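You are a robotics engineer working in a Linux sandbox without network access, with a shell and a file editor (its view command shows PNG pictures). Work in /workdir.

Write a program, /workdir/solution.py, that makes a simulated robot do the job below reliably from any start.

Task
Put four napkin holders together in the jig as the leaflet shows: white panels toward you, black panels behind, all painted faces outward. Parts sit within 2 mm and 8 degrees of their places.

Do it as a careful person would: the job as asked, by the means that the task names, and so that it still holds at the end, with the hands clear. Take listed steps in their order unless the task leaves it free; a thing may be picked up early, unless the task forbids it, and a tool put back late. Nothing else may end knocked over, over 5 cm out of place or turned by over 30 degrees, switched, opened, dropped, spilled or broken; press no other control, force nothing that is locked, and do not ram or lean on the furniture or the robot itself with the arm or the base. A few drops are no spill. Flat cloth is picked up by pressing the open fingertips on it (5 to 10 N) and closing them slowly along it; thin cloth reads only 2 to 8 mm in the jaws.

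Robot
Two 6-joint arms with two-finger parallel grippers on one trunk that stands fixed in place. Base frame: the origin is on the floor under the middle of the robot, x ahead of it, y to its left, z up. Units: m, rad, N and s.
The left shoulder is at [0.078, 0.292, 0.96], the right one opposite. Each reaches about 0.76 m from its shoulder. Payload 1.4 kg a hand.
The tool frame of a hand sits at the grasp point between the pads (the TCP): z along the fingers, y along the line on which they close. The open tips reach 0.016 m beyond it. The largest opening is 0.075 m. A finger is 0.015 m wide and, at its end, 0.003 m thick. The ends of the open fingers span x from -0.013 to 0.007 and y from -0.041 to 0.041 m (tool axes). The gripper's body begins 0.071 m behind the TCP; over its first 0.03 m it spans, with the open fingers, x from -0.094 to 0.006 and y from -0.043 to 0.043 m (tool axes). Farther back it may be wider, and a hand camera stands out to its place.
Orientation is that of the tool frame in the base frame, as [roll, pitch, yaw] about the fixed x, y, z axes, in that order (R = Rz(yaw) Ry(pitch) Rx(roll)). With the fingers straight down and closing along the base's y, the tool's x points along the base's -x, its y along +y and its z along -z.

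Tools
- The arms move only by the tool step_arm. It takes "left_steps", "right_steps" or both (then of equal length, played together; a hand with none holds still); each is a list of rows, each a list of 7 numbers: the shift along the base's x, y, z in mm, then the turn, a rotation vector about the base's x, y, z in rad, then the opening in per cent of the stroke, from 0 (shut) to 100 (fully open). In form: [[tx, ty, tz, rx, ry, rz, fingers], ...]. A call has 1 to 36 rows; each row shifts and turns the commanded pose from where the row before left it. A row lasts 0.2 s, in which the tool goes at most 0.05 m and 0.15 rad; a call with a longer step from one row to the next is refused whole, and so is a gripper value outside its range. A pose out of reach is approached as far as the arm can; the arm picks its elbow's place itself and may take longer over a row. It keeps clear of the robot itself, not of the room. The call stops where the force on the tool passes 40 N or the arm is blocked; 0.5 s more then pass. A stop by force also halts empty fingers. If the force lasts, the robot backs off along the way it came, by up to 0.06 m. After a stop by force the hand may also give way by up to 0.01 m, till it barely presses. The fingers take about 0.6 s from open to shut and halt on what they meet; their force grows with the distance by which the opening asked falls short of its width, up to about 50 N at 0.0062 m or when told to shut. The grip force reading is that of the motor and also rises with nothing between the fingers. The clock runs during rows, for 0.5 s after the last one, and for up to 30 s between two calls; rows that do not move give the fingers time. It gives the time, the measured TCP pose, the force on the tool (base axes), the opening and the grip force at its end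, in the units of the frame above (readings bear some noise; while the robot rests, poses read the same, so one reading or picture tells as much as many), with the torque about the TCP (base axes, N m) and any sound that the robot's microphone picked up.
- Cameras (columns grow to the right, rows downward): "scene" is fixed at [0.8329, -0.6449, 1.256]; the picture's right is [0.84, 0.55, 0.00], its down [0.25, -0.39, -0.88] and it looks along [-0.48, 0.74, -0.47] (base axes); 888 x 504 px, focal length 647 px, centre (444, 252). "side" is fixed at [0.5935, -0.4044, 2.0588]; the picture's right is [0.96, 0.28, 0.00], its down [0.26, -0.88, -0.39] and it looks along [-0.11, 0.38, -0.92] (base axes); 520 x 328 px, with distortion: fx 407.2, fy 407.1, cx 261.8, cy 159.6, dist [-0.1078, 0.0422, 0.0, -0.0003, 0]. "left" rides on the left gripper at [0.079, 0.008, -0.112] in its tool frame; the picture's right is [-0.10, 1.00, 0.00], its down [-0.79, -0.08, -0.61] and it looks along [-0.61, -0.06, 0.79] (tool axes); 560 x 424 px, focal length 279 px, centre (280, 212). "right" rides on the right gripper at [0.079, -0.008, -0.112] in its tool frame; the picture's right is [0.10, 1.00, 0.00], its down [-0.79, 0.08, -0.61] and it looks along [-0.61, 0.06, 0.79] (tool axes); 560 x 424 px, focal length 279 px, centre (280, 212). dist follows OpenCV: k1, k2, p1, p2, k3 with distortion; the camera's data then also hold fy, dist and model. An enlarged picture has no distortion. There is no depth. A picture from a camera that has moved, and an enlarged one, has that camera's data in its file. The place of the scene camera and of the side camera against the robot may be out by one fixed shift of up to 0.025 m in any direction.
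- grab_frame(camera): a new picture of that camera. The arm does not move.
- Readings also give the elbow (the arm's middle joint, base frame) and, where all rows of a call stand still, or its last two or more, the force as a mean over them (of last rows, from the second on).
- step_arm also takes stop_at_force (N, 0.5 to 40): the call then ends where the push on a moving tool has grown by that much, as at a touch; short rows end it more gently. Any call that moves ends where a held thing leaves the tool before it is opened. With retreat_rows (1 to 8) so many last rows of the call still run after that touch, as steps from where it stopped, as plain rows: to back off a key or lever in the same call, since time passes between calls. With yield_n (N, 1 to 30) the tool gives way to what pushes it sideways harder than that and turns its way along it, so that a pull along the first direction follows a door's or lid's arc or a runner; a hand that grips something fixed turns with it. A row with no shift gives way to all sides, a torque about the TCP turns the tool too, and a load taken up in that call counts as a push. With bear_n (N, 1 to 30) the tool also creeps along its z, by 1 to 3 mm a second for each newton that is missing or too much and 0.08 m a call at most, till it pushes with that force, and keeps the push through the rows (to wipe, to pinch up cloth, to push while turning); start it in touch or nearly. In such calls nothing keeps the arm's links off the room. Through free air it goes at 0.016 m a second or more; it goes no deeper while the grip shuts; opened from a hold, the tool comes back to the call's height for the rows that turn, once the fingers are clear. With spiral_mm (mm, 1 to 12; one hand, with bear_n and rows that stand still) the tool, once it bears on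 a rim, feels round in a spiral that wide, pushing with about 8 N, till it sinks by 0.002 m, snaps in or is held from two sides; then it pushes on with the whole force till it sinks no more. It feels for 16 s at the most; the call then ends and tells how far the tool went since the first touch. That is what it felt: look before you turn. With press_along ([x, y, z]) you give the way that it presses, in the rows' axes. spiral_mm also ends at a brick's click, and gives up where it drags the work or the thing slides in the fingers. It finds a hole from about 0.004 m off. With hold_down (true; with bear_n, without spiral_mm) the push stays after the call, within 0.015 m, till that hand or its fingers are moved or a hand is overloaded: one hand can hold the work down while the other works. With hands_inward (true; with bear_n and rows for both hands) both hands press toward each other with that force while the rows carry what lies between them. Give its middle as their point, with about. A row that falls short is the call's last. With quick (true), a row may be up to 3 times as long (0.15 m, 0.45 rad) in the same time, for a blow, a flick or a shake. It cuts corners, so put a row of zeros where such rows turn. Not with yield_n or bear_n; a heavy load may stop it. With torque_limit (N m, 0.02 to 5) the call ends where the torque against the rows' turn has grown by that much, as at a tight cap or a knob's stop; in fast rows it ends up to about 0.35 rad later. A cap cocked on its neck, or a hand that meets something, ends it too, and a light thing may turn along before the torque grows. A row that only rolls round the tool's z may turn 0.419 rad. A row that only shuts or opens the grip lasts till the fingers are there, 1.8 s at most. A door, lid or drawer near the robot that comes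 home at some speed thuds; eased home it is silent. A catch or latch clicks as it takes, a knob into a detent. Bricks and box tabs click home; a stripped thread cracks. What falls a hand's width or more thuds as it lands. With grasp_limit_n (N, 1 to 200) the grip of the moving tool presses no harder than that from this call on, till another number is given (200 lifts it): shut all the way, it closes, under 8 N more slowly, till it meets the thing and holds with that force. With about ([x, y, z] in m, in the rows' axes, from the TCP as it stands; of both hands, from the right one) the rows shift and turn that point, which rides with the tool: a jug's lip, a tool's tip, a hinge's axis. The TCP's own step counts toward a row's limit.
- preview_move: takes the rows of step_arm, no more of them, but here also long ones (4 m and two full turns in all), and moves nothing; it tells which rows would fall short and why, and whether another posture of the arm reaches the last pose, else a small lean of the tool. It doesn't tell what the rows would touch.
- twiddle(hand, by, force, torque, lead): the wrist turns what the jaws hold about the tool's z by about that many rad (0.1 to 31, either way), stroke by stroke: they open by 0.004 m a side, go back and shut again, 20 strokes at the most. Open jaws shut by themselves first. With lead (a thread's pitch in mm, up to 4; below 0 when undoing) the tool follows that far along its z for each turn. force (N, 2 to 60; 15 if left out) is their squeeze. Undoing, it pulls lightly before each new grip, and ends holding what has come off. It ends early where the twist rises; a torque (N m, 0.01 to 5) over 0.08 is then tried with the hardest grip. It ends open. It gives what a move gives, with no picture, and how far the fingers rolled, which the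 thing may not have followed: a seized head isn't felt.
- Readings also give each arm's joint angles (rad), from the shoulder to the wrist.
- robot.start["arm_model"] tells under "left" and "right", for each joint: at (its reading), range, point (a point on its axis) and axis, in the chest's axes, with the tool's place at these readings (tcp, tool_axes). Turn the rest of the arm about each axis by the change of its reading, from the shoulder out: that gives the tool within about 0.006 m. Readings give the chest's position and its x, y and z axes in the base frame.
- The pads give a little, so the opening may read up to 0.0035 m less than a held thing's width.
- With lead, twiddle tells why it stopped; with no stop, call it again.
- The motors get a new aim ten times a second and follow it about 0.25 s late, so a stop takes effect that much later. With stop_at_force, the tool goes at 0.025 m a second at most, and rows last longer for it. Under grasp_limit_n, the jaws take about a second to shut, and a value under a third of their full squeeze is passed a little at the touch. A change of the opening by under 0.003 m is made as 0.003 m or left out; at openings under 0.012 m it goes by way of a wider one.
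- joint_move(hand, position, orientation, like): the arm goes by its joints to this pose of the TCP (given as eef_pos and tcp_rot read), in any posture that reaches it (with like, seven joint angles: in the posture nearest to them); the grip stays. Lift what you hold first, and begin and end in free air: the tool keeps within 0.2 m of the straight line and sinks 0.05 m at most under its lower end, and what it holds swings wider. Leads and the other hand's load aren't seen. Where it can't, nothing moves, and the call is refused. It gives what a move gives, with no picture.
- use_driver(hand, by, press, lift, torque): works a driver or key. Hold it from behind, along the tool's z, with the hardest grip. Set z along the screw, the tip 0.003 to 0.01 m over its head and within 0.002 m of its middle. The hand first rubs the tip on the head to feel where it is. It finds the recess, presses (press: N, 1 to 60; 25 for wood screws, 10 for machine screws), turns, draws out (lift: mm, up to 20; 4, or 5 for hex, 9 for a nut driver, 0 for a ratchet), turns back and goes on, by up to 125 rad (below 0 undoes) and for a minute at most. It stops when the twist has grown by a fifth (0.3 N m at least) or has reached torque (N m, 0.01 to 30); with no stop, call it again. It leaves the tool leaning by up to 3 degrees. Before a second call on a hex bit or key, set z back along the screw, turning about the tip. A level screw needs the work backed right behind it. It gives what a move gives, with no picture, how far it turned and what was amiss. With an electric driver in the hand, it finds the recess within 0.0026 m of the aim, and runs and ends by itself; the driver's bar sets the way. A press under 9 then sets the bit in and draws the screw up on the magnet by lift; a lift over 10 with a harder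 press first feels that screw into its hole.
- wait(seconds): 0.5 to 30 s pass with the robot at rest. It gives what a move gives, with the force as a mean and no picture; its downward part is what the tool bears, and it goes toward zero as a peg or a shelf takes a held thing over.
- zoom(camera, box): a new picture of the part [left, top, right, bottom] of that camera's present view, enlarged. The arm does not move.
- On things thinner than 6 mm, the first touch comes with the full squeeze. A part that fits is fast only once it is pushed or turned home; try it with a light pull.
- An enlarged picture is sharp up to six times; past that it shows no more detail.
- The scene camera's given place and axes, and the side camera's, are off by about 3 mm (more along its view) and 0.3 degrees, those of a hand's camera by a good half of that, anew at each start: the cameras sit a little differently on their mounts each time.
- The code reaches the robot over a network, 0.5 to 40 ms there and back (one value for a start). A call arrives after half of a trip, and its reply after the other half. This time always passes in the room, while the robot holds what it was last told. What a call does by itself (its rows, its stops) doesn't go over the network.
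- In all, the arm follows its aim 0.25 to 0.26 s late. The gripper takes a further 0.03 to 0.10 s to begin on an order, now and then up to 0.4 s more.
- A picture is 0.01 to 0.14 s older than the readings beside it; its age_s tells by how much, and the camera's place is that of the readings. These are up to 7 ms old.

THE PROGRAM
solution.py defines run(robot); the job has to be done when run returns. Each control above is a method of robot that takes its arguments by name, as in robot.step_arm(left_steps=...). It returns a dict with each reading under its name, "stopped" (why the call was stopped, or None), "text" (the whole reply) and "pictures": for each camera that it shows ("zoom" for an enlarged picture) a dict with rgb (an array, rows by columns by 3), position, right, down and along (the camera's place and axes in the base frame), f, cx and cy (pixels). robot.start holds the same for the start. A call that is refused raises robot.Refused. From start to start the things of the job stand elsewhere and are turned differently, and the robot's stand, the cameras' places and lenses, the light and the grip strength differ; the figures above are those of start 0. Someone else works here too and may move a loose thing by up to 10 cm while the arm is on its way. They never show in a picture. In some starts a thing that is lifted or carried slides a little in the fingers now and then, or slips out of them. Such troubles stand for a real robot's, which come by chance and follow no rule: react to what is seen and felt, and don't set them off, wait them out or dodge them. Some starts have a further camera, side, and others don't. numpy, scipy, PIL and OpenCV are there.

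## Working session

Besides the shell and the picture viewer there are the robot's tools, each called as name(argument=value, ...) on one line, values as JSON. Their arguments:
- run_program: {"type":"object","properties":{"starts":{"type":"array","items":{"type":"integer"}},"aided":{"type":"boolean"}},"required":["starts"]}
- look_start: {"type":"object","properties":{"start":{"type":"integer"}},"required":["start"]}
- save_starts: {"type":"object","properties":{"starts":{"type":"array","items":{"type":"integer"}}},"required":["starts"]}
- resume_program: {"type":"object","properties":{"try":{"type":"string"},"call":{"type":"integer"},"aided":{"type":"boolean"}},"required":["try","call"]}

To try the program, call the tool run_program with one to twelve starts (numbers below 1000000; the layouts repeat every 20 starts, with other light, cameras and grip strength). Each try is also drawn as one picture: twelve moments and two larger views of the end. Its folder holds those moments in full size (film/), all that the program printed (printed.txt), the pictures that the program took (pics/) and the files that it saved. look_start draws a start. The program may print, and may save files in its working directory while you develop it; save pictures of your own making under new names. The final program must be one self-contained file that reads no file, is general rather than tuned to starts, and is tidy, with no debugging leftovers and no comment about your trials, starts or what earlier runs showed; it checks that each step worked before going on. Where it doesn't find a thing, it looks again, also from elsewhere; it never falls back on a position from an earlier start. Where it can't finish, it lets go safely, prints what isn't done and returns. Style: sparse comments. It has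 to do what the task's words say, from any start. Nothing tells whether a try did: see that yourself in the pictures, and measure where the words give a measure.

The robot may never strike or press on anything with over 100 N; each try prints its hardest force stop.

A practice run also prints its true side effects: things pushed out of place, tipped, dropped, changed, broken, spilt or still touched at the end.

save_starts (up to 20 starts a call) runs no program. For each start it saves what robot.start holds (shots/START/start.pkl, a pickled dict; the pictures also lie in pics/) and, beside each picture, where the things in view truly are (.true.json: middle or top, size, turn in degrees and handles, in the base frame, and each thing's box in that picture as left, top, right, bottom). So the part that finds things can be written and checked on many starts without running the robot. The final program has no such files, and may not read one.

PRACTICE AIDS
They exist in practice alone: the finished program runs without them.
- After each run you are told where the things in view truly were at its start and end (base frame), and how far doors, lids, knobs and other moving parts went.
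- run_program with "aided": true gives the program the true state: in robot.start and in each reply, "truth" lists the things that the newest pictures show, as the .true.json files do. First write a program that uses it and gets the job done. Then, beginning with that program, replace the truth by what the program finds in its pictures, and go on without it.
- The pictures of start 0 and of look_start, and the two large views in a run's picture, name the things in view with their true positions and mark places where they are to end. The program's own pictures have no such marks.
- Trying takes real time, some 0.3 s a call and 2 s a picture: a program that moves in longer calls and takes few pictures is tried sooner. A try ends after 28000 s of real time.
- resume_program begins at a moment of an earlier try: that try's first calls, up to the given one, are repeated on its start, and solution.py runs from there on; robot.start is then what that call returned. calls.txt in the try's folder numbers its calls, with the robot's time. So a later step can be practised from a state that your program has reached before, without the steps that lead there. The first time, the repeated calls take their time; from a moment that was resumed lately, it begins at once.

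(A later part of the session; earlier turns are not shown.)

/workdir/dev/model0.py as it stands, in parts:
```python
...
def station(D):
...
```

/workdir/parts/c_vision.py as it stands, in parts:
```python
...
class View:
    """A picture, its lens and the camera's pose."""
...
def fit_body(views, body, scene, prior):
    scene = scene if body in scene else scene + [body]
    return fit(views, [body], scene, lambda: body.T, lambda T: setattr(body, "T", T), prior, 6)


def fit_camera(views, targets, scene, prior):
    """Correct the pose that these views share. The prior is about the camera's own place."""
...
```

View /workdir/start0/pics/000_scene.png

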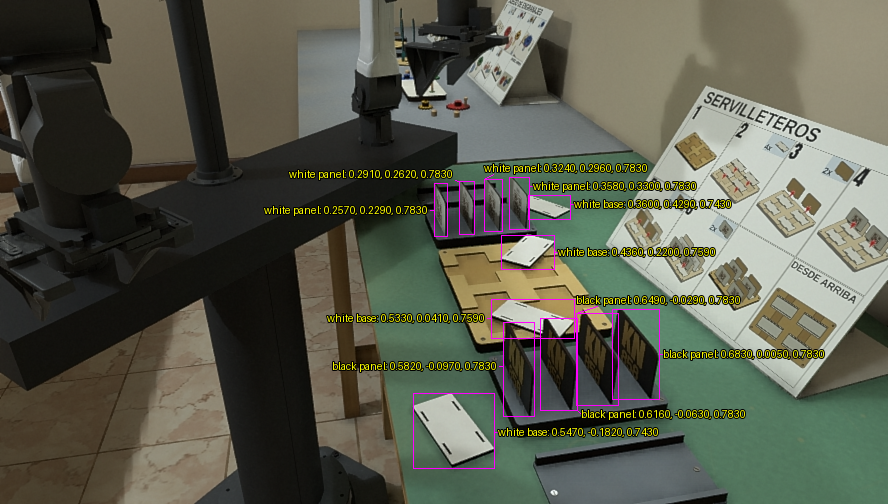

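```bash
cd /workdir; ls start0/pics shots/0 shots/0/pics runs/007_start6 runs/006_start6; python3 -c "
import json
d=json.load(open('shots/0/pics/000_scene.true.json'))
print(json.dumps(d)[:3500])"; cat dev/kcal.py; cat dev/mont.py; cat solution.py | tail -40
```

```text
runs/006_start6:
calls.txt
film
film.png
pics
pics.pkl
printed.txt
solution.py

runs/007_start6:
calls.txt
film
film.png
pics
pics.pkl
printed.txt
solution.py

shots/0:
pics
start.pkl

shots/0/pics:
000_left.json
000_left.png
000_left.true.json
000_right.json
000_right.png
000_right.true.json
000_scene.json
000_scene.png
000_scene.true.json
000_side.json
000_side.png
000_side.true.json

start0/pics:
000_left.json
000_left.png
000_right.json
000_right.png
000_scene.json
000_scene.png
000_side.json
000_side.png
{"time_s": 0.0, "things": [{"name": "white panel", "centre": [0.257, 0.229, 0.783], "size": [0.1, 0.003, 0.074], "yaw": -45.0, "tilt": 0, "foot_top_z": [0.746, 0.82], "box": [434, 183, 447, 236]}, {"name": "white panel", "centre": [0.291, 0.262, 0.783], "size": [0.1, 0.003, 0.074], "yaw": -45.0, "tilt": 0, "foot_top_z": [0.746, 0.82], "box": [459, 181, 474, 234]}, {"name": "white panel", "centre": [0.324, 0.296, 0.783], "size": [0.1, 0.003, 0.074], "yaw": -45.0, "tilt": 0, "foot_top_z": [0.746, 0.82], "box": [484, 179, 502, 231]}, {"name": "white panel", "centre": [0.358, 0.33, 0.783], "size": [0.1, 0.003, 0.074], "yaw": -45.0, "tilt": 0, "foot_top_z": [0.746, 0.82], "box": [509, 177, 529, 229]}, {"name": "white base", "centre": [0.36, 0.429, 0.743], "size": [0.1, 0.05, 0.006], "yaw": 169.0, "tilt": 0, "foot_top_z": [0.74, 0.745], "box": [528, 195, 570, 219]}, {"name": "white base", "centre": [0.436, 0.22, 0.759], "size": [0.1, 0.05, 0.006], "yaw": -88.0, "tilt": 0, "foot_top_z": [0.756, 0.761], "box":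 [501, 235, 554, 269]}, {"name": "black panel", "centre": [0.582, -0.097, 0.783], "size": [0.1, 0.004, 0.074], "yaw": -45.0, "tilt": 0, "foot_top_z": [0.746, 0.82], "box": [503, 322, 534, 416]}, {"name": "black panel", "centre": [0.616, -0.063, 0.783], "size": [0.1, 0.004, 0.074], "yaw": -45.0, "tilt": 0, "foot_top_z": [0.746, 0.82], "box": [540, 318, 577, 410]}, {"name": "black panel", "centre": [0.649, -0.029, 0.783], "size": [0.1, 0.004, 0.074], "yaw": -45.0, "tilt": 0, "foot_top_z": [0.746, 0.82], "box": [576, 313, 618, 405]}, {"name": "black panel", "centre": [0.683, 0.005, 0.783], "size": [0.1, 0.004, 0.074], "yaw": -45.0, "tilt": 0, "foot_top_z": [0.746, 0.82], "box": [612, 309, 659, 399]}, {"name": "white base", "centre": [0.533, 0.041, 0.759], "size": [0.1, 0.05, 0.006], "yaw": 179.0, "tilt": 0, "foot_top_z": [0.756, 0.762], "box": [491, 299, 574, 338]}, {"name": "white base", "centre": [0.547, -0.182, 0.743], "size": [0.1, 0.05, 0.006], "yaw": -30.0, "tilt": 0, "foot_top_z": [0.74, 0.745], "box": [413, 393, 494, 468]}]}
import pickle,sys
for f in ['parts/a_head.py']: exec(open(f).read())
import importlib.util
sys.path.insert(0,'dev');import ex_base as E
np.set_printoptions(precision=2,suppress=True,linewidth=170)
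G=pickle.load(open('dev/cal.pkl','rb'))
def FK(h,q):
    p,R=E.fk(h,q);T=np.eye(4);T[:3,:3]=R;T[:3,3]=p;return T
U=np.repeat([1000,1/DEG],3)
for s in(6,12,27):
  for g in G:
    if g['s']==s and g['h']=='scene': print('scene',gap(g['T0'],g['T'])*U)
  for h in('left','right'):
    L=[g for g in G if g['s']==s and g['h']==h and g['share']>.8]
    if len(L)<8: continue
    rows=[]
    for g in L:
        q,_=E.ik(h,*g['tool']);Tt=FK(h,q);C0=g['ST']@g['T0'];C=g['ST']@g['T'];M=inv(Tt)@C0
        J=np.array([gap(C0,FK(h,q+1e-5*np.eye(6)[i])@M)/1e-5 for i in range(6)]).T
        e=gap(C0,C);Rr=np.kron(np.eye(2),g['ST'][:3,:3]);cov=Rr@inv(g['info'])@Rr.T
        Jm=np.kron(np.eye(2),Tt[:3,:3])
        r=np.hypot(*(Tt[:2,3]-[.06,.3 if h=='left' else -.3]));re=.264*np.sin(q[1]);rw=re+.252*np.sin(q[1]+q[2]-.24)
        Jg=np.c_[J[:,1]*(rw+re)/.7,J[:,2]*(rw-re)/.25,J[:,3]*(r-rw)/.2]
        Js=np.zeros((6,4));Js[:3,:3]=np.eye(3);Js[:3,3]=np.cross([0,0,1],C0[:3,3]-g['ST'][:3,3]);Js[5,3]=1
        rows.append((e,cov,J,Jm,Jg,Js,q))
    print(s,h,'raw rms',np.sqrt(np.mean([r[0]**2 for r in rows],0))*U,'meas sd',np.median([np.sqrt(np.diag(r[1])) for r in rows],0)*U)
    for name,use in(('off+mount',0),('+sag',1)):
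        A=np.vstack([np.hstack([r[2],r[3],r[4]*use,r[5]]) for r in rows]);y=np.concatenate([r[0] for r in rows])
        w=np.tile(np.repeat([1/.0007,1/.002],3),len(rows));pr=np.r_[[2*DEG]*6,[.002]*3,[.004]*3,[.02]*3,[.0005]*3,.001]
        x=np.linalg.solve(A.T@(A*w[:,None]**2)+np.diag(1/pr**2),A.T@(w*w*y));res=(y-A@x).reshape(-1,6)
        print('  ',name,'dq',x[:6]/DEG,'mount',x[6:12]*U,'sag',x[12:15]/DEG,'rms',np.sqrt((res**2).mean(0))*U)
    print('   joint-space resid sd',np.std([np.linalg.solve(r[2],e) for r,e in zip(rows,res)],0)/DEG)
    if s==12: print(np.array([np.linalg.solve(r[2],e) for r,e in zip(rows,res)]).T/DEG)
import sys,pickle,cv2,numpy as np
def mont(ims,cols=3,names=None,scale=1):
    h=max(i.shape[0] for i in ims);w=max(i.shape[1] for i in ims)
    out=np.zeros((h*((len(ims)+cols-1)//cols),w*cols,3),np.uint8)
    for k,i in enumerate(ims):
        i=i.copy()
        if names: cv2.putText(i,str(names[k]),(4,16),0,0.55,(0,255,255),1,cv2.LINE_AA)
        out[k//cols*h:k//cols*h+i.shape[0],k%cols*w:k%cols*w+i.shape[1]]=i
    return cv2.resize(out,None,fx=scale,fy=scale,interpolation=cv2.INTER_AREA) if scale!=1 else out
if __name__=='__main__':
    P=pickle.load(open(sys.argv[1]+'/pics.pkl','rb'))
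    names=sys.argv[3:] or list(P)
    cv2.imwrite('v/m.png',mont([P[n]['rgb'][...,::-1] for n in names],int(sys.argv[2]),names))
            if m<0.002 or abs(q1[3])>1.536 or abs(q1[5])>2.06: print('UNREACHABLE',q1,m)
            n=int(max(1,np.ceil(np.linalg.norm(p-p0)/v),np.ceil(np.abs(q1-q0).sum()/w/1.2)))
            P=[fk(s.hand,q0+(q1-q0)*t) for t in np.linspace(0,1,n+1)]
            s.rows([[*((b[0]-a[0])*1000),*Rot.from_matrix(b[1]@a[1].T).as_rotvec(),s.g] for a,b in zip(P,P[1:])],**kw)
        return s.r
    def pose(s):
        return np.array(s.r[s.hand+'_eef_pos']),Rot.from_euler('xyz',s.r[s.hand+'_tcp_rot']).as_matrix()
    def say(s,tag=''):
        p,R=s.pose();h=s.hand
        print(tag,s.r['time_s'],'err',(p-s.p)*1000,np.degrees(Rot.from_matrix(R@s.R.T).as_rotvec()).round(1),'F',s.r[h+'_ft_force'],'open',s.r[h+'_opening'],s.r[h+'_grasp_force'],s.r['stopped'])
PICS={}
def snap(robot,name,cam,box=None,A=None):
    r=robot.grab_frame(camera=cam) if box is None else robot.zoom(camera=cam,box=[float(x) for x in box])
    PICS[name]=list(r['pictures'].values())[0]
    if A: PICS[name]['tool']=A.pose();PICS[name]['open']=A.r[A.hand+'_opening'];PICS[name]['q']=A.r[A.hand+'_joint angles']
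    return PICS[name]
def save(): pickle.dump(PICS,open('pics.pkl','wb'))
def tiles(robot,name,cam,boxes,A=None):
    for i,b in enumerate(boxes): snap(robot,f'{name}{i}',cam,b,A)
def at(robot,name,cam,p,r,A=None):
    P=robot.start['pictures'][cam] if cam in('scene','side') else robot.grab_frame(camera=cam)['pictures'][cam]
    d=np.array(p)-P['position'];z=d@P['along'];x=P['cx']+P['f']*d@P['right']/z;y=P['cy']+P['f']*d@P['down']/z;k=r*P['f']/z
    h,w=P['rgb'].shape[:2]
    return snap(robot,name,cam,[max(0,x-k*1.3),max(0,y-k),min(w,x+k*1.3),min(h,y+k)],A)
def run(robot):
    T=robot.start['truth'];pn=[t for t in T if 'panel' in t['name']]
    C=np.mean([t['centre'] for t in pn],0);C[2]=.74;yaw=np.radians(pn[0]['yaw']);S=rz(yaw)
    PICS['st']=(C,yaw)
    X=Arm(robot,'right' if yaw<-1 else 'left')
    R=S@ry(-.35 if X.hand=='left' else 0)@DOWN
    X.go(C+S@[0,-.03,.2],R);X.go(C+S@[0.064,0.026,.09],R)
    cmd=np.zeros(4);n=0
    for ax,st in[(1,.5),(0,.5),(2,.5),(3,.25)]:
        for sg in [1]*5+[-1]*8+[1]*3:
            d=np.zeros(4);d[ax]=sg*st;cmd+=d
            X.rows([[*(S@d[:3]),0,0,np.radians(d[3]),100],[0,0,0,0,0,0,100]])
            p=snap(robot,f'p{n}',X.hand,[140,0,420,212],X);p['cmd']=cmd.copy();p['hand']=X.hand;n+=1
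    for k in range(3):
        X.r=robot.wait(seconds=1);p=snap(robot,f'p{n}',X.hand,[140,0,420,212],X);p['cmd']=cmd.copy();p['hand']=X.hand;n+=1
    save()
```

```bash
cd /workdir; cat > dev/lay.py <<'E'
import json,pickle,glob,numpy as np
def layout(s):
    T={}
    for f in glob.glob(f'shots/{s}/pics/*.true.json'):
        for t in json.load(open(f))['things']: T[(t['name'],tuple(t['centre']))]=t
    T=list(T.values());pn=[t for t in T if 'panel' in t['name']]
    return T,np.mean([t['centre'][:2] for t in pn],0),np.radians(pn[0]['yaw']),len(pn)
if __name__=='__main__':
  for s in range(20):
    T,C,yaw,n=layout(s);R=np.array([[np.cos(yaw),np.sin(yaw)],[-np.sin(yaw),np.cos(yaw)]])
    o=[]
    for t in T:
        if 'base' in t['name']:
            p=R@(np.array(t['centre'][:2])-C)*1000;d=min(np.hypot(t['centre'][0]-.06,t['centre'][1]-y) for y in(.3,-.3))
            o.append('(%4d %4d z%2d y%3d t%2d d%.2f)'%(*p,t['centre'][2]*1000-740,(t['yaw']-np.degrees(yaw)+90)%180-90,t['tilt'],d))
    print(s,n,C.round(2),' '.join(sorted(o)))
  S=pickle.load(open('shots/3/start.pkl','rb'));print(S['chest position'],S['chest axes'],[j['range'] for j in S['arm_model']['left']['joints']] if 'joints' in S['arm_model']['left'] else S['arm_model']['left']);print(list(S),S['pictures']['left']['position'],S['pictures']['left']['right'],S['left_eef_pos'],S['left_tcp_rot'])
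  print(np.ptp([np.r_[pickle.load(open(f'shots/{s}/start.pkl','rb'))['chest position'],np.ravel(pickle.load(open(f'shots/{s}/start.pkl','rb'))['chest axes'])] for s in range(20)],axis=0))
E
python3 dev/lay.py; ls runs/005_start7/pics | head -50 | tr '\n' ' '; python3 -c "
import pickle
print(list(pickle.load(open('/workdir/runs/005_start7/pics.pkl','rb'))),list(pickle.load(open('/workdir/runs/004_start7/pics.pkl','rb'))))"
```

```text
0 8 [0.47 0.12] (  98   -8 z19 y 44 t 0 d0.54) ( -97   49 z19 y-43 t 0 d0.38) ( 265 -156 z 3 y 15 t 0 d0.50) (-298  143 z 3 y 34 t 0 d0.33)
1 8 [ 0.46 -0.3 ] (  63   47 z19 y-66 t 0 d0.46) ( -87  -53 z19 y 47 t 0 d0.36) ( 240 -153 z 3 y-21 t 0 d0.35) (-201  123 z 3 y  8 t 0 d0.56)
2 8 [0.47 0.05] ( 279 -153 z 3 y-80 t 0 d0.50) ( 424  -71 z16 y-42 t14 d0.66) (-105   58 z19 y-71 t 0 d0.40) (-294  130 z 3 y 22 t 0 d0.30)
3 8 [0.47 0.05] (  52  -49 z19 y-66 t 0 d0.49) ( 194 -159 z 3 y-16 t 0 d0.45) (-101 -129 z13 y-59 t10 d0.37) (-371  108 z11 y-25 t10 d0.24)
4 8 [0.47 0.05] (  81  -31 z18 y 34 t 4 d0.52) ( -85  -48 z19 y -5 t 0 d0.39) ( 274 -162 z 3 y-32 t 0 d0.49) (-363  144 z 3 y 88 t 0 d0.28)
5 8 [0.43 0.08] (  54   13 z19 y 32 t 0 d0.49) ( 259 -165 z 3 y-84 t 0 d0.45) (-307  137 z 3 y-16 t 0 d0.27) (-375   46 z18 y -2 t 0 d0.16)
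6 8 [0.47 0.05] ( 163 -140 z 3 y 80 t 0 d0.45) ( 348  -70 z16 y  7 t11 d0.61) (-374   46 z18 y -2 t 0 d0.18) (-400  127 z 3 y 16 t 0 d0.25)
7 8 [ 0.46 -0.3 ] ( 392  125 z11 y-79 t 9 d0.66) ( 457  -49 z11 y -1 t10 d0.58) (-363  137 z 3 y-22 t 0 d0.59) (-375   46 z18 y -2 t 0 d0.50)
8 8 [0.43 0.08] (  39  -27 z19 y 35 t 0 d0.47) ( -80 -100 z17 y 63 t16 d0.34) ( 341   77 z17 y 80 t24 d0.70) (-315  129 z 3 y -1 t 0 d0.26)
9 8 [0.47 0.05] ( -82  -20 z19 y  5 t 0 d0.40) ( 122 -164 z 3 y-84 t 0 d0.41) ( 133   47 z19 y-80 t 0 d0.61) (-338  139 z 3 y-27 t 0 d0.28)
10 8 [0.47 0.05] ( -74  103 z16 y 29 t17 d0.45) ( 221 -154 z 3 y-78 t 0 d0.46) ( 349 -104 z10 y 24 t18 d0.58) (-113    0 z19 y 11 t 0 d0.37)
11 8 [0.47 0.05] ( -72  123 z 3 y  3 t 0 d0.46) ( 122  -84 z19 y 85 t 0 d0.48) ( 398   40 z14 y 84 t16 d0.73) (-333  115 z12 y-86 t10 d0.26)
12 8 [0.47 0.05] ( 149 -170 z 3 y-14 t 0 d0.41) ( 446  -41 z12 y -2 t11 d0.70) (-112 -154 z 3 y-22 t 0 d0.36) (-374   46 z18 y -2 t 0 d0.18)
13 8 [0.43 0.15] (  92  -42 z19 y-10 t 0 d0.48) ( 372 -124 z 5 y 63 t 2 d0.56) (-111  105 z16 y 85 t15 d0.37) (-365  121 z 4 y 86 t 2 d0.28)
14 8 [0.43 0.15] (  96  -16 z19 y-86 t 0 d0.49) ( -63  -51 z19 y 23 t 0 d0.32) ( 467  -16 z 3 y 86 t 0 d0.70) (-369  138 z 3 y-86 t 0 d0.30)
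15 8 [0.47 0.05] ( -50   51 z19 y-49 t 0 d0.45) ( -93 -100 z17 y-82 t16 d0.38) ( 260 -154 z 3 y 63 t 0 d0.49) ( 427  -90 z15 y-23 t14 d0.65)
16 8 [0.47 0.12] (  44  -35 z19 y 59 t 0 d0.48) (  76 -160 z 3 y-72 t 0 d0.43) (-133  -17 z19 y-90 t 0 d0.32) (-304  126 z 3 y-12 t 0 d0.31)
17 8 [0.43 0.15] ( 266 -138 z 3 y-28 t 0 d0.49) ( 404    3 z16 y-74 t15 d0.68) (-122 -153 z 3 y 85 t 0 d0.25) (-298  139 z 3 y 10 t 0 d0.31)
18 8 [ 0.46 -0.3 ] (  84   34 z19 y 31 t 0 d0.45) ( 459  -70 z11 y-16 t 9 d0.57) (-288  158 z 3 y 44 t 0 d0.63) (-375  -45 z18 y  2 t 0 d0.42)
19 8 [0.47 0.05] ( -74   26 z19 y-54 t 0 d0.42) ( 103  -67 z19 y 38 t 0 d0.49) ( 452   18 z11 y-66 t11 d0.74) (-374   46 z18 y -2 t 0 d0.18)
[-0.0002, -0.0, 0.9601] [[1.0, 0.0, 0.0], [0.0, 1.0, 0.0], [0.0, 0.0, 1.0]] {'at': [0.46338, 0.15533, 0.0, 1.47934, 1.51006, 1.56661, 0.46164], 'range': [[-2.58309, 3.01942], [-1.53589, 2.05949], [0.0, 0.0], [0.03491, 3.05433], [-1.53589, 1.53589], [0.03491, 3.10669], [-2.05949, 2.05949]], 'point': [[0.06, 0.3, -0.0409], [0.0779, 0.291, 0.0], [0.0779, 0.291, 0.0], [0.1144, 0.2728, 0.2608], [0.3366, 0.1618, 0.3051], [0.3717, 0.1442, 0.2309], [0.3362, 0.1618, 0.1958]], 'axis': [[0.0, 0.0, -1.0], [0.447, 0.8945, 0.0], [0.0, 0.0, 0.0], [0.447, 0.8945, 0.0], [0.447, 0.8945, 0.0], [0.8945, -0.447, -0.0032], [0.0047, 0.0023, 1.0]], 'slides': [False, False, False, False, False, False, False], 'tcp': [0.2916, 0.1616, 0.065], 'tool_axes': [[-1.0, 0.0018, 0.0047], [0.0018, 1.0, -0.0023], [-0.0047, -0.0023, -1.0]]}
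['stopped', 'text', 'time_s', 'left_eef_pos', 'left_tcp_rot', 'left_ft_force', 'left_moment', 'left_opening', 'left_grasp_force', 'left_joint angles', 'left_elbow', 'right_eef_pos', 'right_tcp_rot', 'right_ft_force', 'right_moment', 'right_opening', 'right_grasp_force', 'right_joint angles', 'right_elbow', 'chest position', 'chest axes', 'pictures', 'arm_model'] [0.2133 0.1698 1.1384] [ 0.1001  0.995  -0.0027] [0.2916, 0.1618, 1.025] [-3.14, -0.005, 3.14]
[0.0004 0.0003 0.0003 0.     0.0006 0.     0.0006 0.     0.     0.
 0.     0.    ]
000_left.json 000_left.png 000_right.json 000_right.png 000_scene.json 000_scene.png 000_side.json 000_side.png 021_right.json 021_right.png 022_zoom.json 022_zoom.png 025_zoom.json 025_zoom.png 026_zoom.json 026_zoom.png 030_zoom.json 030_zoom.png 031_zoom.json 031_zoom.png 043_zoom.json 043_zoom.png 046_zoom.json 046_zoom.png 052_right.json 052_right.png 053_zoom.json 053_zoom.png 056_right.json 056_right.png 057_zoom.json 057_zoom.png 061_right.json 061_right.png 062_zoom.json 062_zoom.png 065_right.json 065_right.png 066_zoom.json 066_zoom.png 075_left.json 075_left.png 076_left.json 076_left.png 077_zoom.json 077_zoom.png 078_zoom.json 078_zoom.png ['f', 'fz', 'side', 'panel', 'front', 'panel2', 'fronto', 'sideo', 'g100', 'gz100', 'g70', 'gz70', 'g35', 'gz35', 'g0', 'gz0', 'L', 'base', 'bases'] ['a', 'a0', 'a1', 'a2', 'b', 'b0', 'b1', 'b2', 'c', 'c0', 'c1', 'c2', 'd', 'd0', 'd1', 'd2', 'e', 'e0', 'e1', 'e2', 'f', 'f0', 'f1', 'f2', 'L', 'L2', 'L20', 'scene', 'side', 'jigside']
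```

```bash
cd /workdir; python3 dev/mont.py runs/005_start7 2 panel panel2 base sideo; python3 -c "
import cv2;i=cv2.imread('/workdir/v/m.png');print(i.shape);cv2.imwrite('/workdir/v/m.png',cv2.resize(i,None,fx=.7,fy=.7,interpolation=cv2.INTER_AREA))"
```

```text
(1008, 1776, 3)
```

View /workdir/v/m.png

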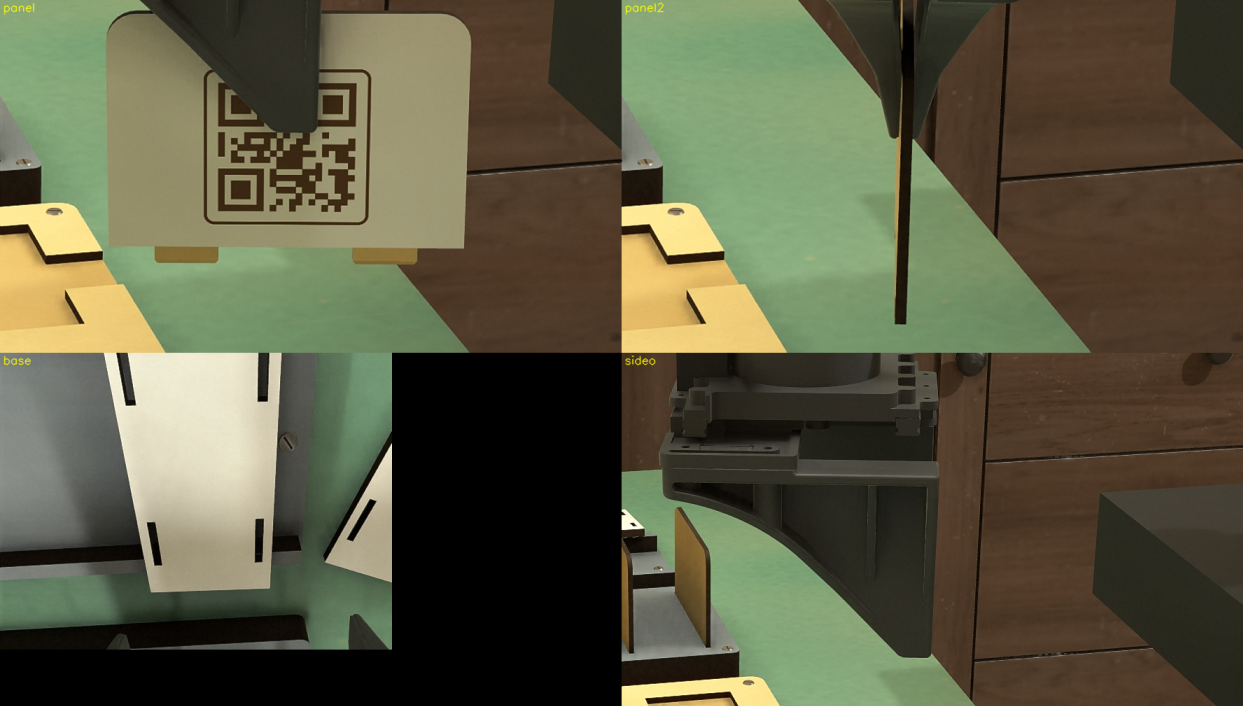

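```bash
cd /workdir; python3 -c "
import cv2,pickle,numpy as np
P=pickle.load(open('runs/005_start7/pics.pkl','rb'))
a=P['panel']['rgb'][335:395,200:330,::-1];b=P['panel']['rgb'][335:395,485:615,::-1]
cv2.imwrite('v/m.png',np.hstack([cv2.resize(x,None,fx=4,fy=4,interpolation=cv2.INTER_CUBIC) for x in(a,b)]))"
```

```text
(no output)
```

View /workdir/v/m.png

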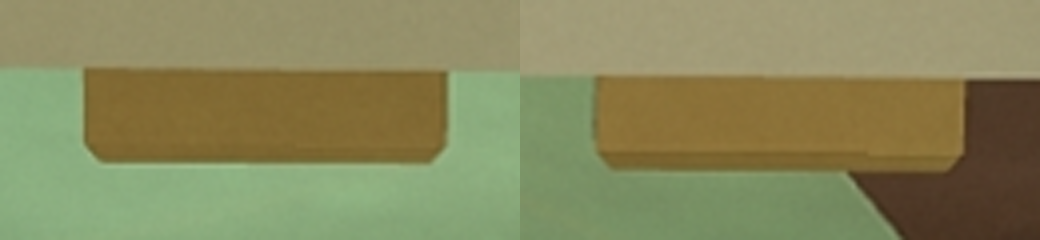

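```bash
cd /workdir; mkdir -p dev/old; cp parts/*.py dev/old/; cat > parts/a_head.py <<'E'
"""Assemble four napkin holders in their jig.

Everything is planned in the station frame: origin on the table under the jig's middle,
x along the panels, y away from the robot, z up.
"""
import itertools
import math

import cv2
import numpy as np
from scipy.ndimage import gaussian_filter1d, maximum_filter1d
from scipy.sparse.csgraph import dijkstra
from scipy.spatial import ConvexHull
from scipy.spatial.transform import Rotation

MM = 0.001
DEG = math.pi / 180
inv = np.linalg.inv
norm = np.linalg.norm
random = np.random.default_rng(0)


class Setback(Exception):
    """A step did not work out."""


# ---------------------------------------------------------------- poses

def pose(position=(0, 0, 0), turn=(0, 0, 0)):
    T = np.eye(4)
    T[:3, :3] = Rotation.from_rotvec(turn).as_matrix()
    T[:3, 3] = position
    return T


def shift(x=0.0, y=0.0, z=0.0):
    T = np.zeros(np.broadcast(x, y, z).shape + (4, 4)) + np.eye(4)
    T[..., 0, 3], T[..., 1, 3], T[..., 2, 3] = x, y, z
    return T


def rot(axis, angle):
    i, j = {"x": (1, 2), "y": (2, 0), "z": (0, 1)}[axis]
    T = np.zeros(np.shape(angle) + (4, 4)) + np.eye(4)
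    T[..., i, i] = T[..., j, j] = np.cos(angle)
    T[..., j, i], T[..., i, j] = np.sin(angle), -np.sin(angle)
    return T


def carry(T, points):
    if T.ndim == 2:
        return np.asarray(points) @ T[:3, :3].T + T[:3, 3]
    return np.asarray(points) @ T[:, :3, :3].transpose(0, 2, 1) + T[:, None, :3, 3]


def nudged(T, step):
    """T shifted by step[:3] and turned about its own origin by step[3:], in the outer axes."""
    out = pose(T[:3, 3] + step[:3], step[3:])
    out[:3, :3] = out[:3, :3] @ T[:3, :3]
    return out


def gap(A, B):
    """The step that nudges A into B."""
    return np.r_[B[:3, 3] - A[:3, 3], Rotation.from_matrix(B[:3, :3] @ A[:3, :3].T).as_rotvec()]


def spread(shift_mm, turn_deg, frame=np.eye(4)):
    """Covariance of a nudge, from standard deviations along the frame's axes."""
    sigma = np.r_[np.ones(3) * shift_mm * MM, np.ones(3) * turn_deg * DEG]
    axes = np.kron(np.eye(2), frame[:3, :3])
    return axes @ np.diag(sigma ** 2) @ axes.T


def grid(*ticks):
    """All combinations of the ticks, one array for each."""
    return np.array(np.meshgrid(*ticks, indexing="ij"), float).reshape(len(ticks), -1)
E
cat > parts/b_shapes.py <<'E'

# ---------------------------------------------------------------- shapes

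GREEN, GREY, CHAR = (92, 142, 102), (112, 112, 117), (24, 20, 16)
WOOD, HOLLOW, RAW, RIM = (226, 186, 108), (192, 152, 86), (165, 125, 62), (52, 37, 27)
WHITE, SLOT, PAPER, METAL = (235, 230, 215), (45, 40, 32), (225, 222, 210), (50, 48, 45)
PAINT = {"white": (175, 168, 148), "black": (34, 31, 28)}


class Solid:
    """A convex solid: corners, face planes with their colours, and edges (corner, corner, face, face)."""

    def __init__(self, corners, normals, colours, edges=()):
        self.corners, self.normals, self.offsets = corners, normals, (normals @ corners.T).max(1)
        self.colours, self.edges = np.float32(colours), np.array(edges, int)
        self.low, self.high = corners.min(0), corners.max(0)
        self.marking = (self.high - self.low).min() < 0.1 * MM


class Body:
    def __init__(self, solids, T=None, rides=False):
        self.solids, self.T, self.rides = solids, np.eye(4) if T is None else T, rides
        self.corners = np.vstack([solid.corners for solid in solids])


def prism(ring, low, high, top, side, bottom=None, frame=np.eye(4), top_ring=None):
    """A solid over an anticlockwise outline, in millimetres."""
    n = len(ring)
    lower, upper = np.c_[ring, np.full(n, low)], np.c_[top_ring or ring, np.full(n, high)]
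    run = np.roll(lower, -1, axis=0) - lower
    outward = np.cross(run, upper - lower)
    outward = outward / norm(outward, axis=1)[:, None]
    normals = np.vstack([outward, [0, 0, -1], [0, 0, 1]]) @ frame[:3, :3].T
    edges = []
    for i in np.flatnonzero(norm(run, axis=1) > 2.8):
        j = (i + 1) % n
        edges.append((n + i, n + j, i, n + 1))
        if high - low > 0.5 and not top_ring:
            edges.append((i, j, i, n))
        if high - low > 0.5 and outward[i] @ outward[i - 1] < 0.5:
            edges.append((i, n + i, i, (i - 1) % n))
    return Solid(carry(frame, np.vstack([lower, upper]) * MM), normals, [side] * n + [bottom or side, top], edges)


def oblong(x0, x1, y0, y1, radii=(0, 0, 0, 0)):
    ring = []
    for k, (x, y) in enumerate([(x1, y1), (x0, y1), (x0, y0), (x1, y0)]):
        r, diagonal = radii[k], (k + 0.5) * math.pi / 2
        cx, cy = x - r * np.sign(math.cos(diagonal)), y - r * np.sign(math.sin(diagonal))
        turns = (k + np.linspace(0, 1, 6 if r else 1)) * math.pi / 2
        ring += [(cx + r * math.cos(a), cy + r * math.sin(a)) for a in turns]
    return ring


def mirrors(ring):
    """An outline and its mirror images in both axes."""
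    return [[(sx * x, sy * y) for x, y in ring][::sx * sy] for sx in (1, -1) for sy in (1, -1)]


def hull(*boxes):
    """The convex hull of boxes, each given by its x, y and z values in millimetres."""
    corners = np.vstack([grid(*box).T for box in boxes]) * MM
    shell = ConvexHull(corners)
    normals = np.unique(shell.equations[:, :3].round(6), axis=0)
    return Solid(corners[shell.vertices], normals, [METAL] * len(normals))


def skin(solid, spacing):
    """Points along the edges and face diagonals of a solid."""
    faces = ConvexHull(solid.corners).simplices
    pairs = {tuple(sorted(pair)) for face in faces for pair in itertools.combinations(face, 2)}
    lines = [np.linspace(*solid.corners[[a, b]], 2 + int(norm(solid.corners[a] - solid.corners[b]) / spacing))[1:-1]
             for a, b in sorted(pairs)]
    return np.vstack([solid.corners] + lines)


def station_solids():
    solids = [prism(oblong(-135, 135, -95, 95, [7] * 4), 0, 12.2, HOLLOW, CHAR)]
    rims = [oblong(-13.5, 13.5, -95, 95), oblong(-47, 47, -20.5, 20.5), *mirrors(oblong(-47, 47, 71.5, 95))[:2],
            *mirrors(oblong(81, 135, 71.5, 95, (7, 0, 0, 0))), *mirrors(oblong(81, 135, -20.5, 20.5))[::2],
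            *mirrors(oblong(114.5, 135, -71.5, 71.5))[::2]]
    solids += [prism(ring, 12.2, 16, WOOD, CHAR) for ring in rims]
    solids += [prism(ring, 0, 18.9, GREY, CHAR) for ring in mirrors(oblong(167.5, 292.5, -90, 90, [5] * 4))[::2]]
    solids += [prism(ring, 18.9, 18.92, SLOT, SLOT) for y in (24, 72)
               for ring in mirrors(oblong(179, 281, y - 1.6, y + 1.6))]
    solids += [prism(ring, 0, 3, GREY, CHAR) for ring in mirrors(oblong(330, 420, -85, 85, [3] * 4))[::2]]
    solids += [prism(ring, 3, 14.9, GREY, CHAR) for x in (332, 412) for ring in mirrors(oblong(x, x + 6, -83, 83))[::2]]
    return solids


def base_solids():
    """Origin in the middle of the painted top."""
    slots = [prism(ring, 0, 0.02, SLOT, SLOT) for ring in mirrors(oblong(18.7, 37.3, 18.2, 21.8))]
    return [prism(oblong(-50, 50, -25, 25), -5.5, 0, WHITE, CHAR, RAW)] + slots


def panel_solids(colour):
    """Origin in the middle of the lower edge, painted face towards -y."""
    upright = rot("x", 90 * DEG)
    tabs = [prism(oblong(x - 9, x + 9, -5.3, 0), -1.5, 1.5, RAW, RAW, RAW, upright) for x in (-28, 28)]
    return [prism(oblong(-50, 50, 0, 68.8, (8, 8, 0, 0)), -1.5, 1.5, PAINT[colour], RIM, RAW, upright)] + tabs


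def leaflet_solids(half_width=210):
    """Origin in the middle of the front foot."""
    sideways = rot("z", 90 * DEG) @ rot("x", 90 * DEG)
    return [prism([(0, 0), (193, 0), (134, 265)], -half_width, half_width, GREY, PAPER, frame=sideways)]


def fingertip_solids(opening):
    half = opening / MM / 2 + 0.2
    roots, ends = oblong(-23, 6, half + 0.2, half + 6.3), oblong(-5.3, 5.6, half, half + 3.1)
    return [prism(root, -4, 16, METAL, METAL, top_ring=end) for root, end in zip(mirrors(roots)[:2], mirrors(ends))]


def finger_solids(opening):
    solids = []
    for side in (1, -1):
        tip, neck, waist, heel, plate = ((xs, side * (opening / MM / 2 + np.array([0, thick])), zs) for xs, thick, zs in [
            ((-6.5, 5.6), 3.2, 16), ((-27, 6.5), 8, -6), ((-47, 7), 24, -24), ((-60, 7), 34, -36),
            ((-93, 7), 34, (-42, -60))])
        solids += [hull(tip, neck), hull(neck, waist), hull(waist, heel, plate)]
    return solids


SHAPES = {"base": base_solids(), "white": panel_solids("white"), "black": panel_solids("black")}
PALM = [hull(((-95, 7), (-44, 44), (-60, -101))), hull(((-80, -8), (-36, 36), (-101, -166))),
        hull(((76, 106), (-22, 22), (-112, -144))), hull(((-8, 80), (-16, 16), (-118, -140)))]
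LINKS = [hull(((-35, 35), (-48, 48), (-40, 298))),
         hull(((-35, 35), (-40, 40), (-35, 35)), (-85, (-30, 30), (-10, 40)), ((-32, 32), (-36, 36), (220, 284))),
         hull(((-32, 32), (-40, 40), (-106, -42)), ((-90, 34), (-34, 34), (-32, 32)))]
TRUNK = [hull(((-100, 125), (-390, 390), (-105, -41))), hull(((-35, 35), (-35, 35), (-41, 900))),
         hull(((-90, 90), (-90, 90), (-900, -105)))]


def clearance(points, margins, bodies, enough=20 * MM):
    """For each row of points, the least room to the table and the bodies beyond the points' margins."""
    flat, need = points.reshape(-1, 3), np.broadcast_to(margins, points.shape[:2]).ravel()
    room = np.minimum(flat[:, 2] - need, enough)
    x, y, z = np.ascontiguousarray(flat.T)
    reach = need.max() + enough
    for body in bodies:
        corners = carry(body.T, body.corners)
        low, high = corners.min(0) - reach, corners.max(0) + reach
        near = np.flatnonzero((z < high[2]) & (x > low[0]) & (x < high[0]) & (y > low[1]) & (y < high[1]) & (z > low[2]))
        local = carry(inv(body.T), flat[near])
        for solid in body.solids:
            if len(near) and not solid.marking:
                beyond = np.maximum(np.maximum(solid.low - local, local - solid.high), 0)
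                outside = np.sqrt(np.einsum("nk,nk->n", beyond, beyond))
                close = np.flatnonzero(outside < reach)
                distance = (local[close] @ solid.normals.T - solid.offsets).max(1)
                distance = np.where(outside[close] > 0, np.maximum(distance, outside[close]), distance)
                room[near[close]] = np.minimum(room[near[close]], distance - need[near[close]])
    return room.reshape(points.shape[:2]).min(1)
E
sed -i '/^    random = np.random.default_rng(0)$/d' parts/c_vision.py
cat > parts/d_arm.py <<'E'

# ---------------------------------------------------------------- the arms

SHOULDER, UPPER, FORE, LINK, FLANGE = 0.02, 0.264, 0.25224, 0.074, shift(0.044, 0, 0.1662)
LOWEST = np.array([-2.0, -1.45, 0.22, -1.22, -1.45, -1.99])
HIGHEST = np.array([2.0, 1.98, 2.72, 1.72, 1.45, 1.99])
LEVERS = np.array([0.5, 0.5, 0.4, 0.25, 0.2, 0.12])
STROKE = 0.075
TRANSIT = 12 * MM
PALM_SKIN = np.vstack([skin(solid, 30 * MM) for solid in PALM])
LINK_SKINS = [skin(solid, 60 * MM) for solid in LINKS]
FINGER_SKIN = np.vstack([skin(solid, step * MM) for solid, step in zip(finger_solids(0), (9, 16, 30))])


def forward(q):
    """Frames of upper arm, forearm, wrist and tool, from the arm's root."""
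    swing, lift, elbow, pitch, yaw, roll = np.moveaxis(q, -1, 0)
    upper = rot("z", swing) @ shift(SHOULDER) @ rot("y", lift)
    fore = upper @ shift(z=UPPER) @ rot("y", elbow)
    wrist = fore @ shift(z=FORE) @ rot("y", pitch) @ shift(z=LINK)
    return upper, fore, wrist, wrist @ rot("x", yaw) @ rot("z", roll) @ FLANGE


def inverse(T):
    """Joint angles for tool poses; out of reach the elbow comes out negative."""
    x, y, z = np.moveaxis((T @ inv(FLANGE))[..., :3, 3], -1, 0)
    swing = np.arctan2(y, x)
    M = rot("z", -swing) @ T
    tip = np.arctan2(M[..., 0, 2], M[..., 2, 2]) % (2 * math.pi)
    out, up = np.hypot(x, y) - SHOULDER - LINK * np.sin(tip), z - LINK * np.cos(tip)
    cosine = (out ** 2 + up ** 2 - UPPER ** 2 - FORE ** 2) / (2 * UPPER * FORE)
    elbow = np.arccos(np.clip(cosine, -1, 1)) + np.minimum(1 - cosine, 0)
    lift = np.arctan2(out, up) - np.arctan2(FORE * np.sin(elbow), UPPER + FORE * np.cos(elbow))
    yaw, roll = -np.arcsin(np.clip(M[..., 1, 2], -1, 1)), np.arctan2(M[..., 1, 0], M[..., 1, 1])
    return np.stack([swing, lift, elbow, tip - lift - elbow, yaw, roll], -1)


def leeway(q):
    """How far joint angles are from their nearest limit."""
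    return np.minimum(q - LOWEST, HIGHEST - q).min(-1)


def hand_skin(opening):
    """Points on a hand, and the room that each needs: least at the fingertips."""
    finger = FINGER_SKIN + [0, opening / 2, 0]
    points = np.vstack([finger, finger * [1, -1, 1], PALM_SKIN])
    return points, np.clip(0.09 * (15 * MM - points[:, 2]), 0, 8 * MM)


class Rig:
    """Kalman filter for where the station stands and how each arm differs from its readings.

    Each arm has joint offsets, sag under its own weight, play that changes as it moves, and a tool offset.
    """
    PLAY = np.array([0.2, 0.15, 0.2, 0.25, 0.3, 0.3]) * DEG
    BACKLASH = np.array([0.15, 0.03, 0.03, 0.05, 0.3, 0.15]) * DEG

    def __init__(self, station):
        arm = np.r_[[2.2 * DEG] * 6, [0.8 * DEG] * 3, self.PLAY, [1 * MM] * 3, [0.2 * DEG] * 3]
        self.station, self.state = station, np.zeros(48)
        self.cov = np.diag(np.r_[15 * MM, 15 * MM, 2 * MM, 0.05 * DEG, 0.05 * DEG, 1 * DEG, arm, arm] ** 2)

    def floor(self, state=None):
        """The robot's base frame, seen from the station."""
        return inv(nudged(self.station, (self.state if state is None else state)[:6]))

    @staticmethod
    def slant(q, own):
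        lift, fore, tip = (np.sin(q[..., 1:k].sum(-1)) for k in (2, 3, 4))
        loads = np.stack([0.6 * lift + 0.4 * fore, fore, tip], -1)
        return own[:6] + own[9:15] + (loads * own[6:9]) @ np.eye(6)[1:4]

    def frames(self, arm, q, state=None):
        own = (self.state if state is None else state)[arm.block]
        root = self.floor(state) @ arm.root
        *links, tool = (root @ T for T in forward(q + self.slant(q, own)))
        return *links, tool @ pose(own[15:18], own[18:])

    def joints(self, arm, tool):
        own = self.state[arm.block]
        q = inverse(inv(self.floor() @ arm.root) @ tool @ inv(pose(own[15:18], own[18:])))
        reading = q - self.slant(q - self.slant(q, own), own)
        reading[..., 2] = np.where(q[..., 2] > 0.1, reading[..., 2], np.minimum(q[..., 2], reading[..., 2]))
        return reading

    def moved(self, arm, change):
        play = np.arange(9, 15) + arm.block.start
        keep = np.ones(len(self.state))
        keep[play] = np.exp(-abs(change) / 0.4 - norm(change) / 2)
        self.state *= keep
        self.cov *= np.outer(keep, keep)
        self.cov[play, play] += (1 - keep[play] ** 2) * self.PLAY ** 2 + np.minimum(abs(change), self.BACKLASH) ** 2

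    def sensitivity(self, arm):
        """How the hand camera's pose depends on the state."""
        H, now = np.zeros((6, len(self.state))), arm.tool @ arm.mount
        for k in np.r_[:6, arm.block]:
            H[:, k] = gap(now, self.frames(arm, arm.q, self.state + 1e-5 * np.eye(48)[k])[-1] @ arm.mount) / 1e-5
        return H

    def absorb(self, H, result):
        gain = self.cov @ H.T @ inv(np.eye(6) + result.information @ H @ self.cov @ H.T)
        self.state += gain @ result.pull
        self.cov -= gain @ result.information @ H @ self.cov
        self.cov = (self.cov + self.cov.T) / 2


class Arm:
    def __init__(self, cell, side):
        self.cell, self.robot, self.side = cell, cell.robot, side
        sign = 1 if side == "left" else -1
        self.block = slice(6, 27) if side == "left" else slice(27, 48)
        self.root = shift(*self.robot.start["chest position"]) @ shift(0.06, 0.3 * sign)
        self.rest = np.array([0.35 * sign, -0.2, 1.5, 1.6, 0, 0])
        self.read(self.robot.start)
        self.mount = inv(self.reading) @ View(self.robot.start["pictures"][side]).stated
        self.asked, self.load, self.grasp, self.calibrated = self.opening, None, None, False

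    def read(self, reply):
        turn = Rotation.from_euler("xyz", reply[self.side + "_tcp_rot"]).as_rotvec()
        self.reading = pose(reply[self.side + "_eef_pos"], turn)
        self.q = inverse(inv(self.root) @ self.reading)
        self.opening = reply[self.side + "_opening"]

    @property
    def tool(self):
        return self.cell.rig.frames(self, self.q)[-1]

    def joints(self, tool):
        return self.cell.rig.joints(self, tool)

    def bodies(self, q=None):
        *links, tool = self.cell.rig.frames(self, self.q if q is None else q)
        return [Body(finger_solids(self.opening) + PALM, tool)] + [Body([s], T) for s, T in zip(LINKS, links)]

    def room(self, q, bodies, opening=None, cargo=None):
        """Clearance of the arm at each of these joint angles. Cargo is points that ride with the tool."""
        *links, tool = self.cell.rig.frames(self, q)
        points, margins = hand_skin(self.opening if opening is None else opening)
        if cargo is not None:
            points, margins = np.vstack([points, cargo]), np.r_[margins, np.zeros(len(cargo))]
        limbs = np.hstack([carry(T, points) for T, points in zip(links[1:], LINK_SKINS[1:])])
        room = clearance(np.hstack([carry(tool, points), limbs]), np.r_[margins, [8 * MM] * limbs.shape[1]], bodies)
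        for solid, T in zip(LINKS[:2], links):
            local = carry(inv(T) @ tool, points)
            room = np.minimum(room, (local @ solid.normals.T - solid.offsets).max(2).min(1))
        return room

    # -- moving

    def step(self, rows, **options):
        rows = [[*map(float, row[:3] / MM), *map(float, row[3:]), 100 * self.asked / STROKE] for row in rows]
        for k in range(0, len(rows), 36):
            reply = self.robot.step_arm(**{self.side + "_steps": rows[k:k + 36]}, **options)
            self.cell.note(reply)
            if reply["stopped"]:
                return reply["stopped"]
        return None

    def trace(self, readings, **options):
        """Run through tool poses as the motors read them, the first being the present one."""
        return self.step([gap(A, B) for A, B in zip(readings, readings[1:])], **options)

    def grip(self, opening, **options):
        self.asked = min(opening, STROKE)
        self.step(np.zeros((3, 6)), **options)

    def move(self, goal, pace=15 * MM, **options):
        """Go straight to a tool pose, or shift by as much if the arm is held back."""
        end = self.root @ forward(self.joints(goal))[-1]
        change = gap(self.reading, end)
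        count = 1 + int(max(norm(change[:3]) / pace, norm(change[3:]) / 0.08))
        return self.step([change / count] * count, **options)

    def sweep(self, q):
        """Go straight in joint space, easing in and out."""
        change = q - self.q
        count = 2 + int(max(abs(change) @ LEVERS / 0.04, abs(change).sum() / 0.1))
        shares = np.linspace(0, 1, count + 1)
        shares -= 0.4 * np.sin(2 * math.pi * shares) / (2 * math.pi)
        return self.trace(self.root @ forward(self.q + shares[:, None] * change)[-1])

    def route(self, goal, bodies):
        """Joint angles to pass on a free way to the goal."""
        cargo = None if self.load is None else carry(inv(self.grasp), self.load.skin)
        ends = self.room(np.array([self.q, goal]), bodies, cargo=cargo)

        def free(a, b):
            line = np.linspace(a, b, 2 + int(abs(b - a) @ LEVERS / 0.015))
            need = np.full(len(line), TRANSIT)
            for q, room in zip((self.q, goal), ends):
                need = np.minimum(need, room - 1 * MM + 0.1 * abs(line - q) @ LEVERS)
            return np.all(self.room(line, bodies, cargo=cargo) >= need)

        if free(self.q, goal):
            return [goal]
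        for scatter in (0.12, 0.3, 0.6):
            mix = np.clip(random.uniform(-0.3, 1.3, (200, 1)), 0, 1)
            vias = self.q + mix * (goal - self.q) + scatter * (random.normal(size=(200, 6)) - [0, 1, 0, 0, 0, 0])
            vias = vias[leeway(vias) > 0]
            nodes = np.vstack([self.q, goal, vias[self.room(vias, bodies, cargo=cargo) > 1.5 * TRANSIT][:50]])
            lengths = norm((nodes[:, None] - nodes) * LEVERS, axis=2) + 0.05
            lengths[0, 1] = lengths[1, 0] = np.inf
            sound = set()
            for _ in range(120):
                before = dijkstra(lengths, indices=1, return_predecessors=True)[1]
                if before[0] < 0:
                    break
                way = [0]
                while way[-1] != 1:
                    way.append(before[way[-1]])
                for a, b in zip(way, way[1:]):
                    if (a, b) not in sound and not free(nodes[a], nodes[b]):
                        lengths[a, b] = lengths[b, a] = np.inf
                        break
                    sound.add((a, b))
                else:
                    return nodes[way[1:]]
        raise Setback(f"no free way for the {self.side} arm")

    def travel(self, goal):
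        for q in self.route(goal, self.cell.obstacles(self)):
            stopped = self.sweep(q)
            if stopped:
                raise Setback(f"the {self.side} arm was stopped on its way: {stopped}")
        if abs(goal - self.q) @ LEVERS > 8 * MM:
            self.sweep(goal)

    def park(self):
        if abs(self.rest - self.q) @ LEVERS > 0.04:
            self.travel(self.rest)

    # -- looking

    def shoot(self, box=None):
        view = self.cell.shoot(self.side, box)
        view.T = self.tool @ self.mount
        view.covers = [Body(finger_solids(self.opening) + PALM[:1], self.tool, rides=True)] + self.other.bodies()
        return view

    def calibrate(self):
        """Find the fingertips in the hand's own picture, and from them how the camera is mounted."""
        view = self.shoot([170, 120, 390, 280])
        view.covers = []
        tips = Body(fingertip_solids(self.opening), self.tool)
        result = fit_body([view], tips, [], spread(1.8, 0.05))
        if result.share > 0.75 and result.count > 40:
            self.mount, self.calibrated = inv(tips.T) @ view.T, True

    def locate(self):
        """Take a picture and correct the arm's place by the station's edges in it."""
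        view, rig = self.shoot(), self.cell.rig
        H = rig.sensitivity(self)
        for slack in (spread(0.3, 0.06), spread(4, 0.8)):
            result = fit_camera([view], [self.cell.station], self.cell.scene(), H @ rig.cov @ H.T + slack)
            view.placed = result.share > 0.5 and result.count > 40
            if view.placed:
                rig.cov += np.linalg.pinv(H[:, 6:] * np.diag(rig.cov)[6:]).shape[0] * 0
                rig.absorb(H, result)
            view.T = view.covers[0].T = self.tool
            view.T = self.tool @ self.mount
            if view.placed:
                break
        self.cell.sync()
        return view
E
```

```text
(no output)
```

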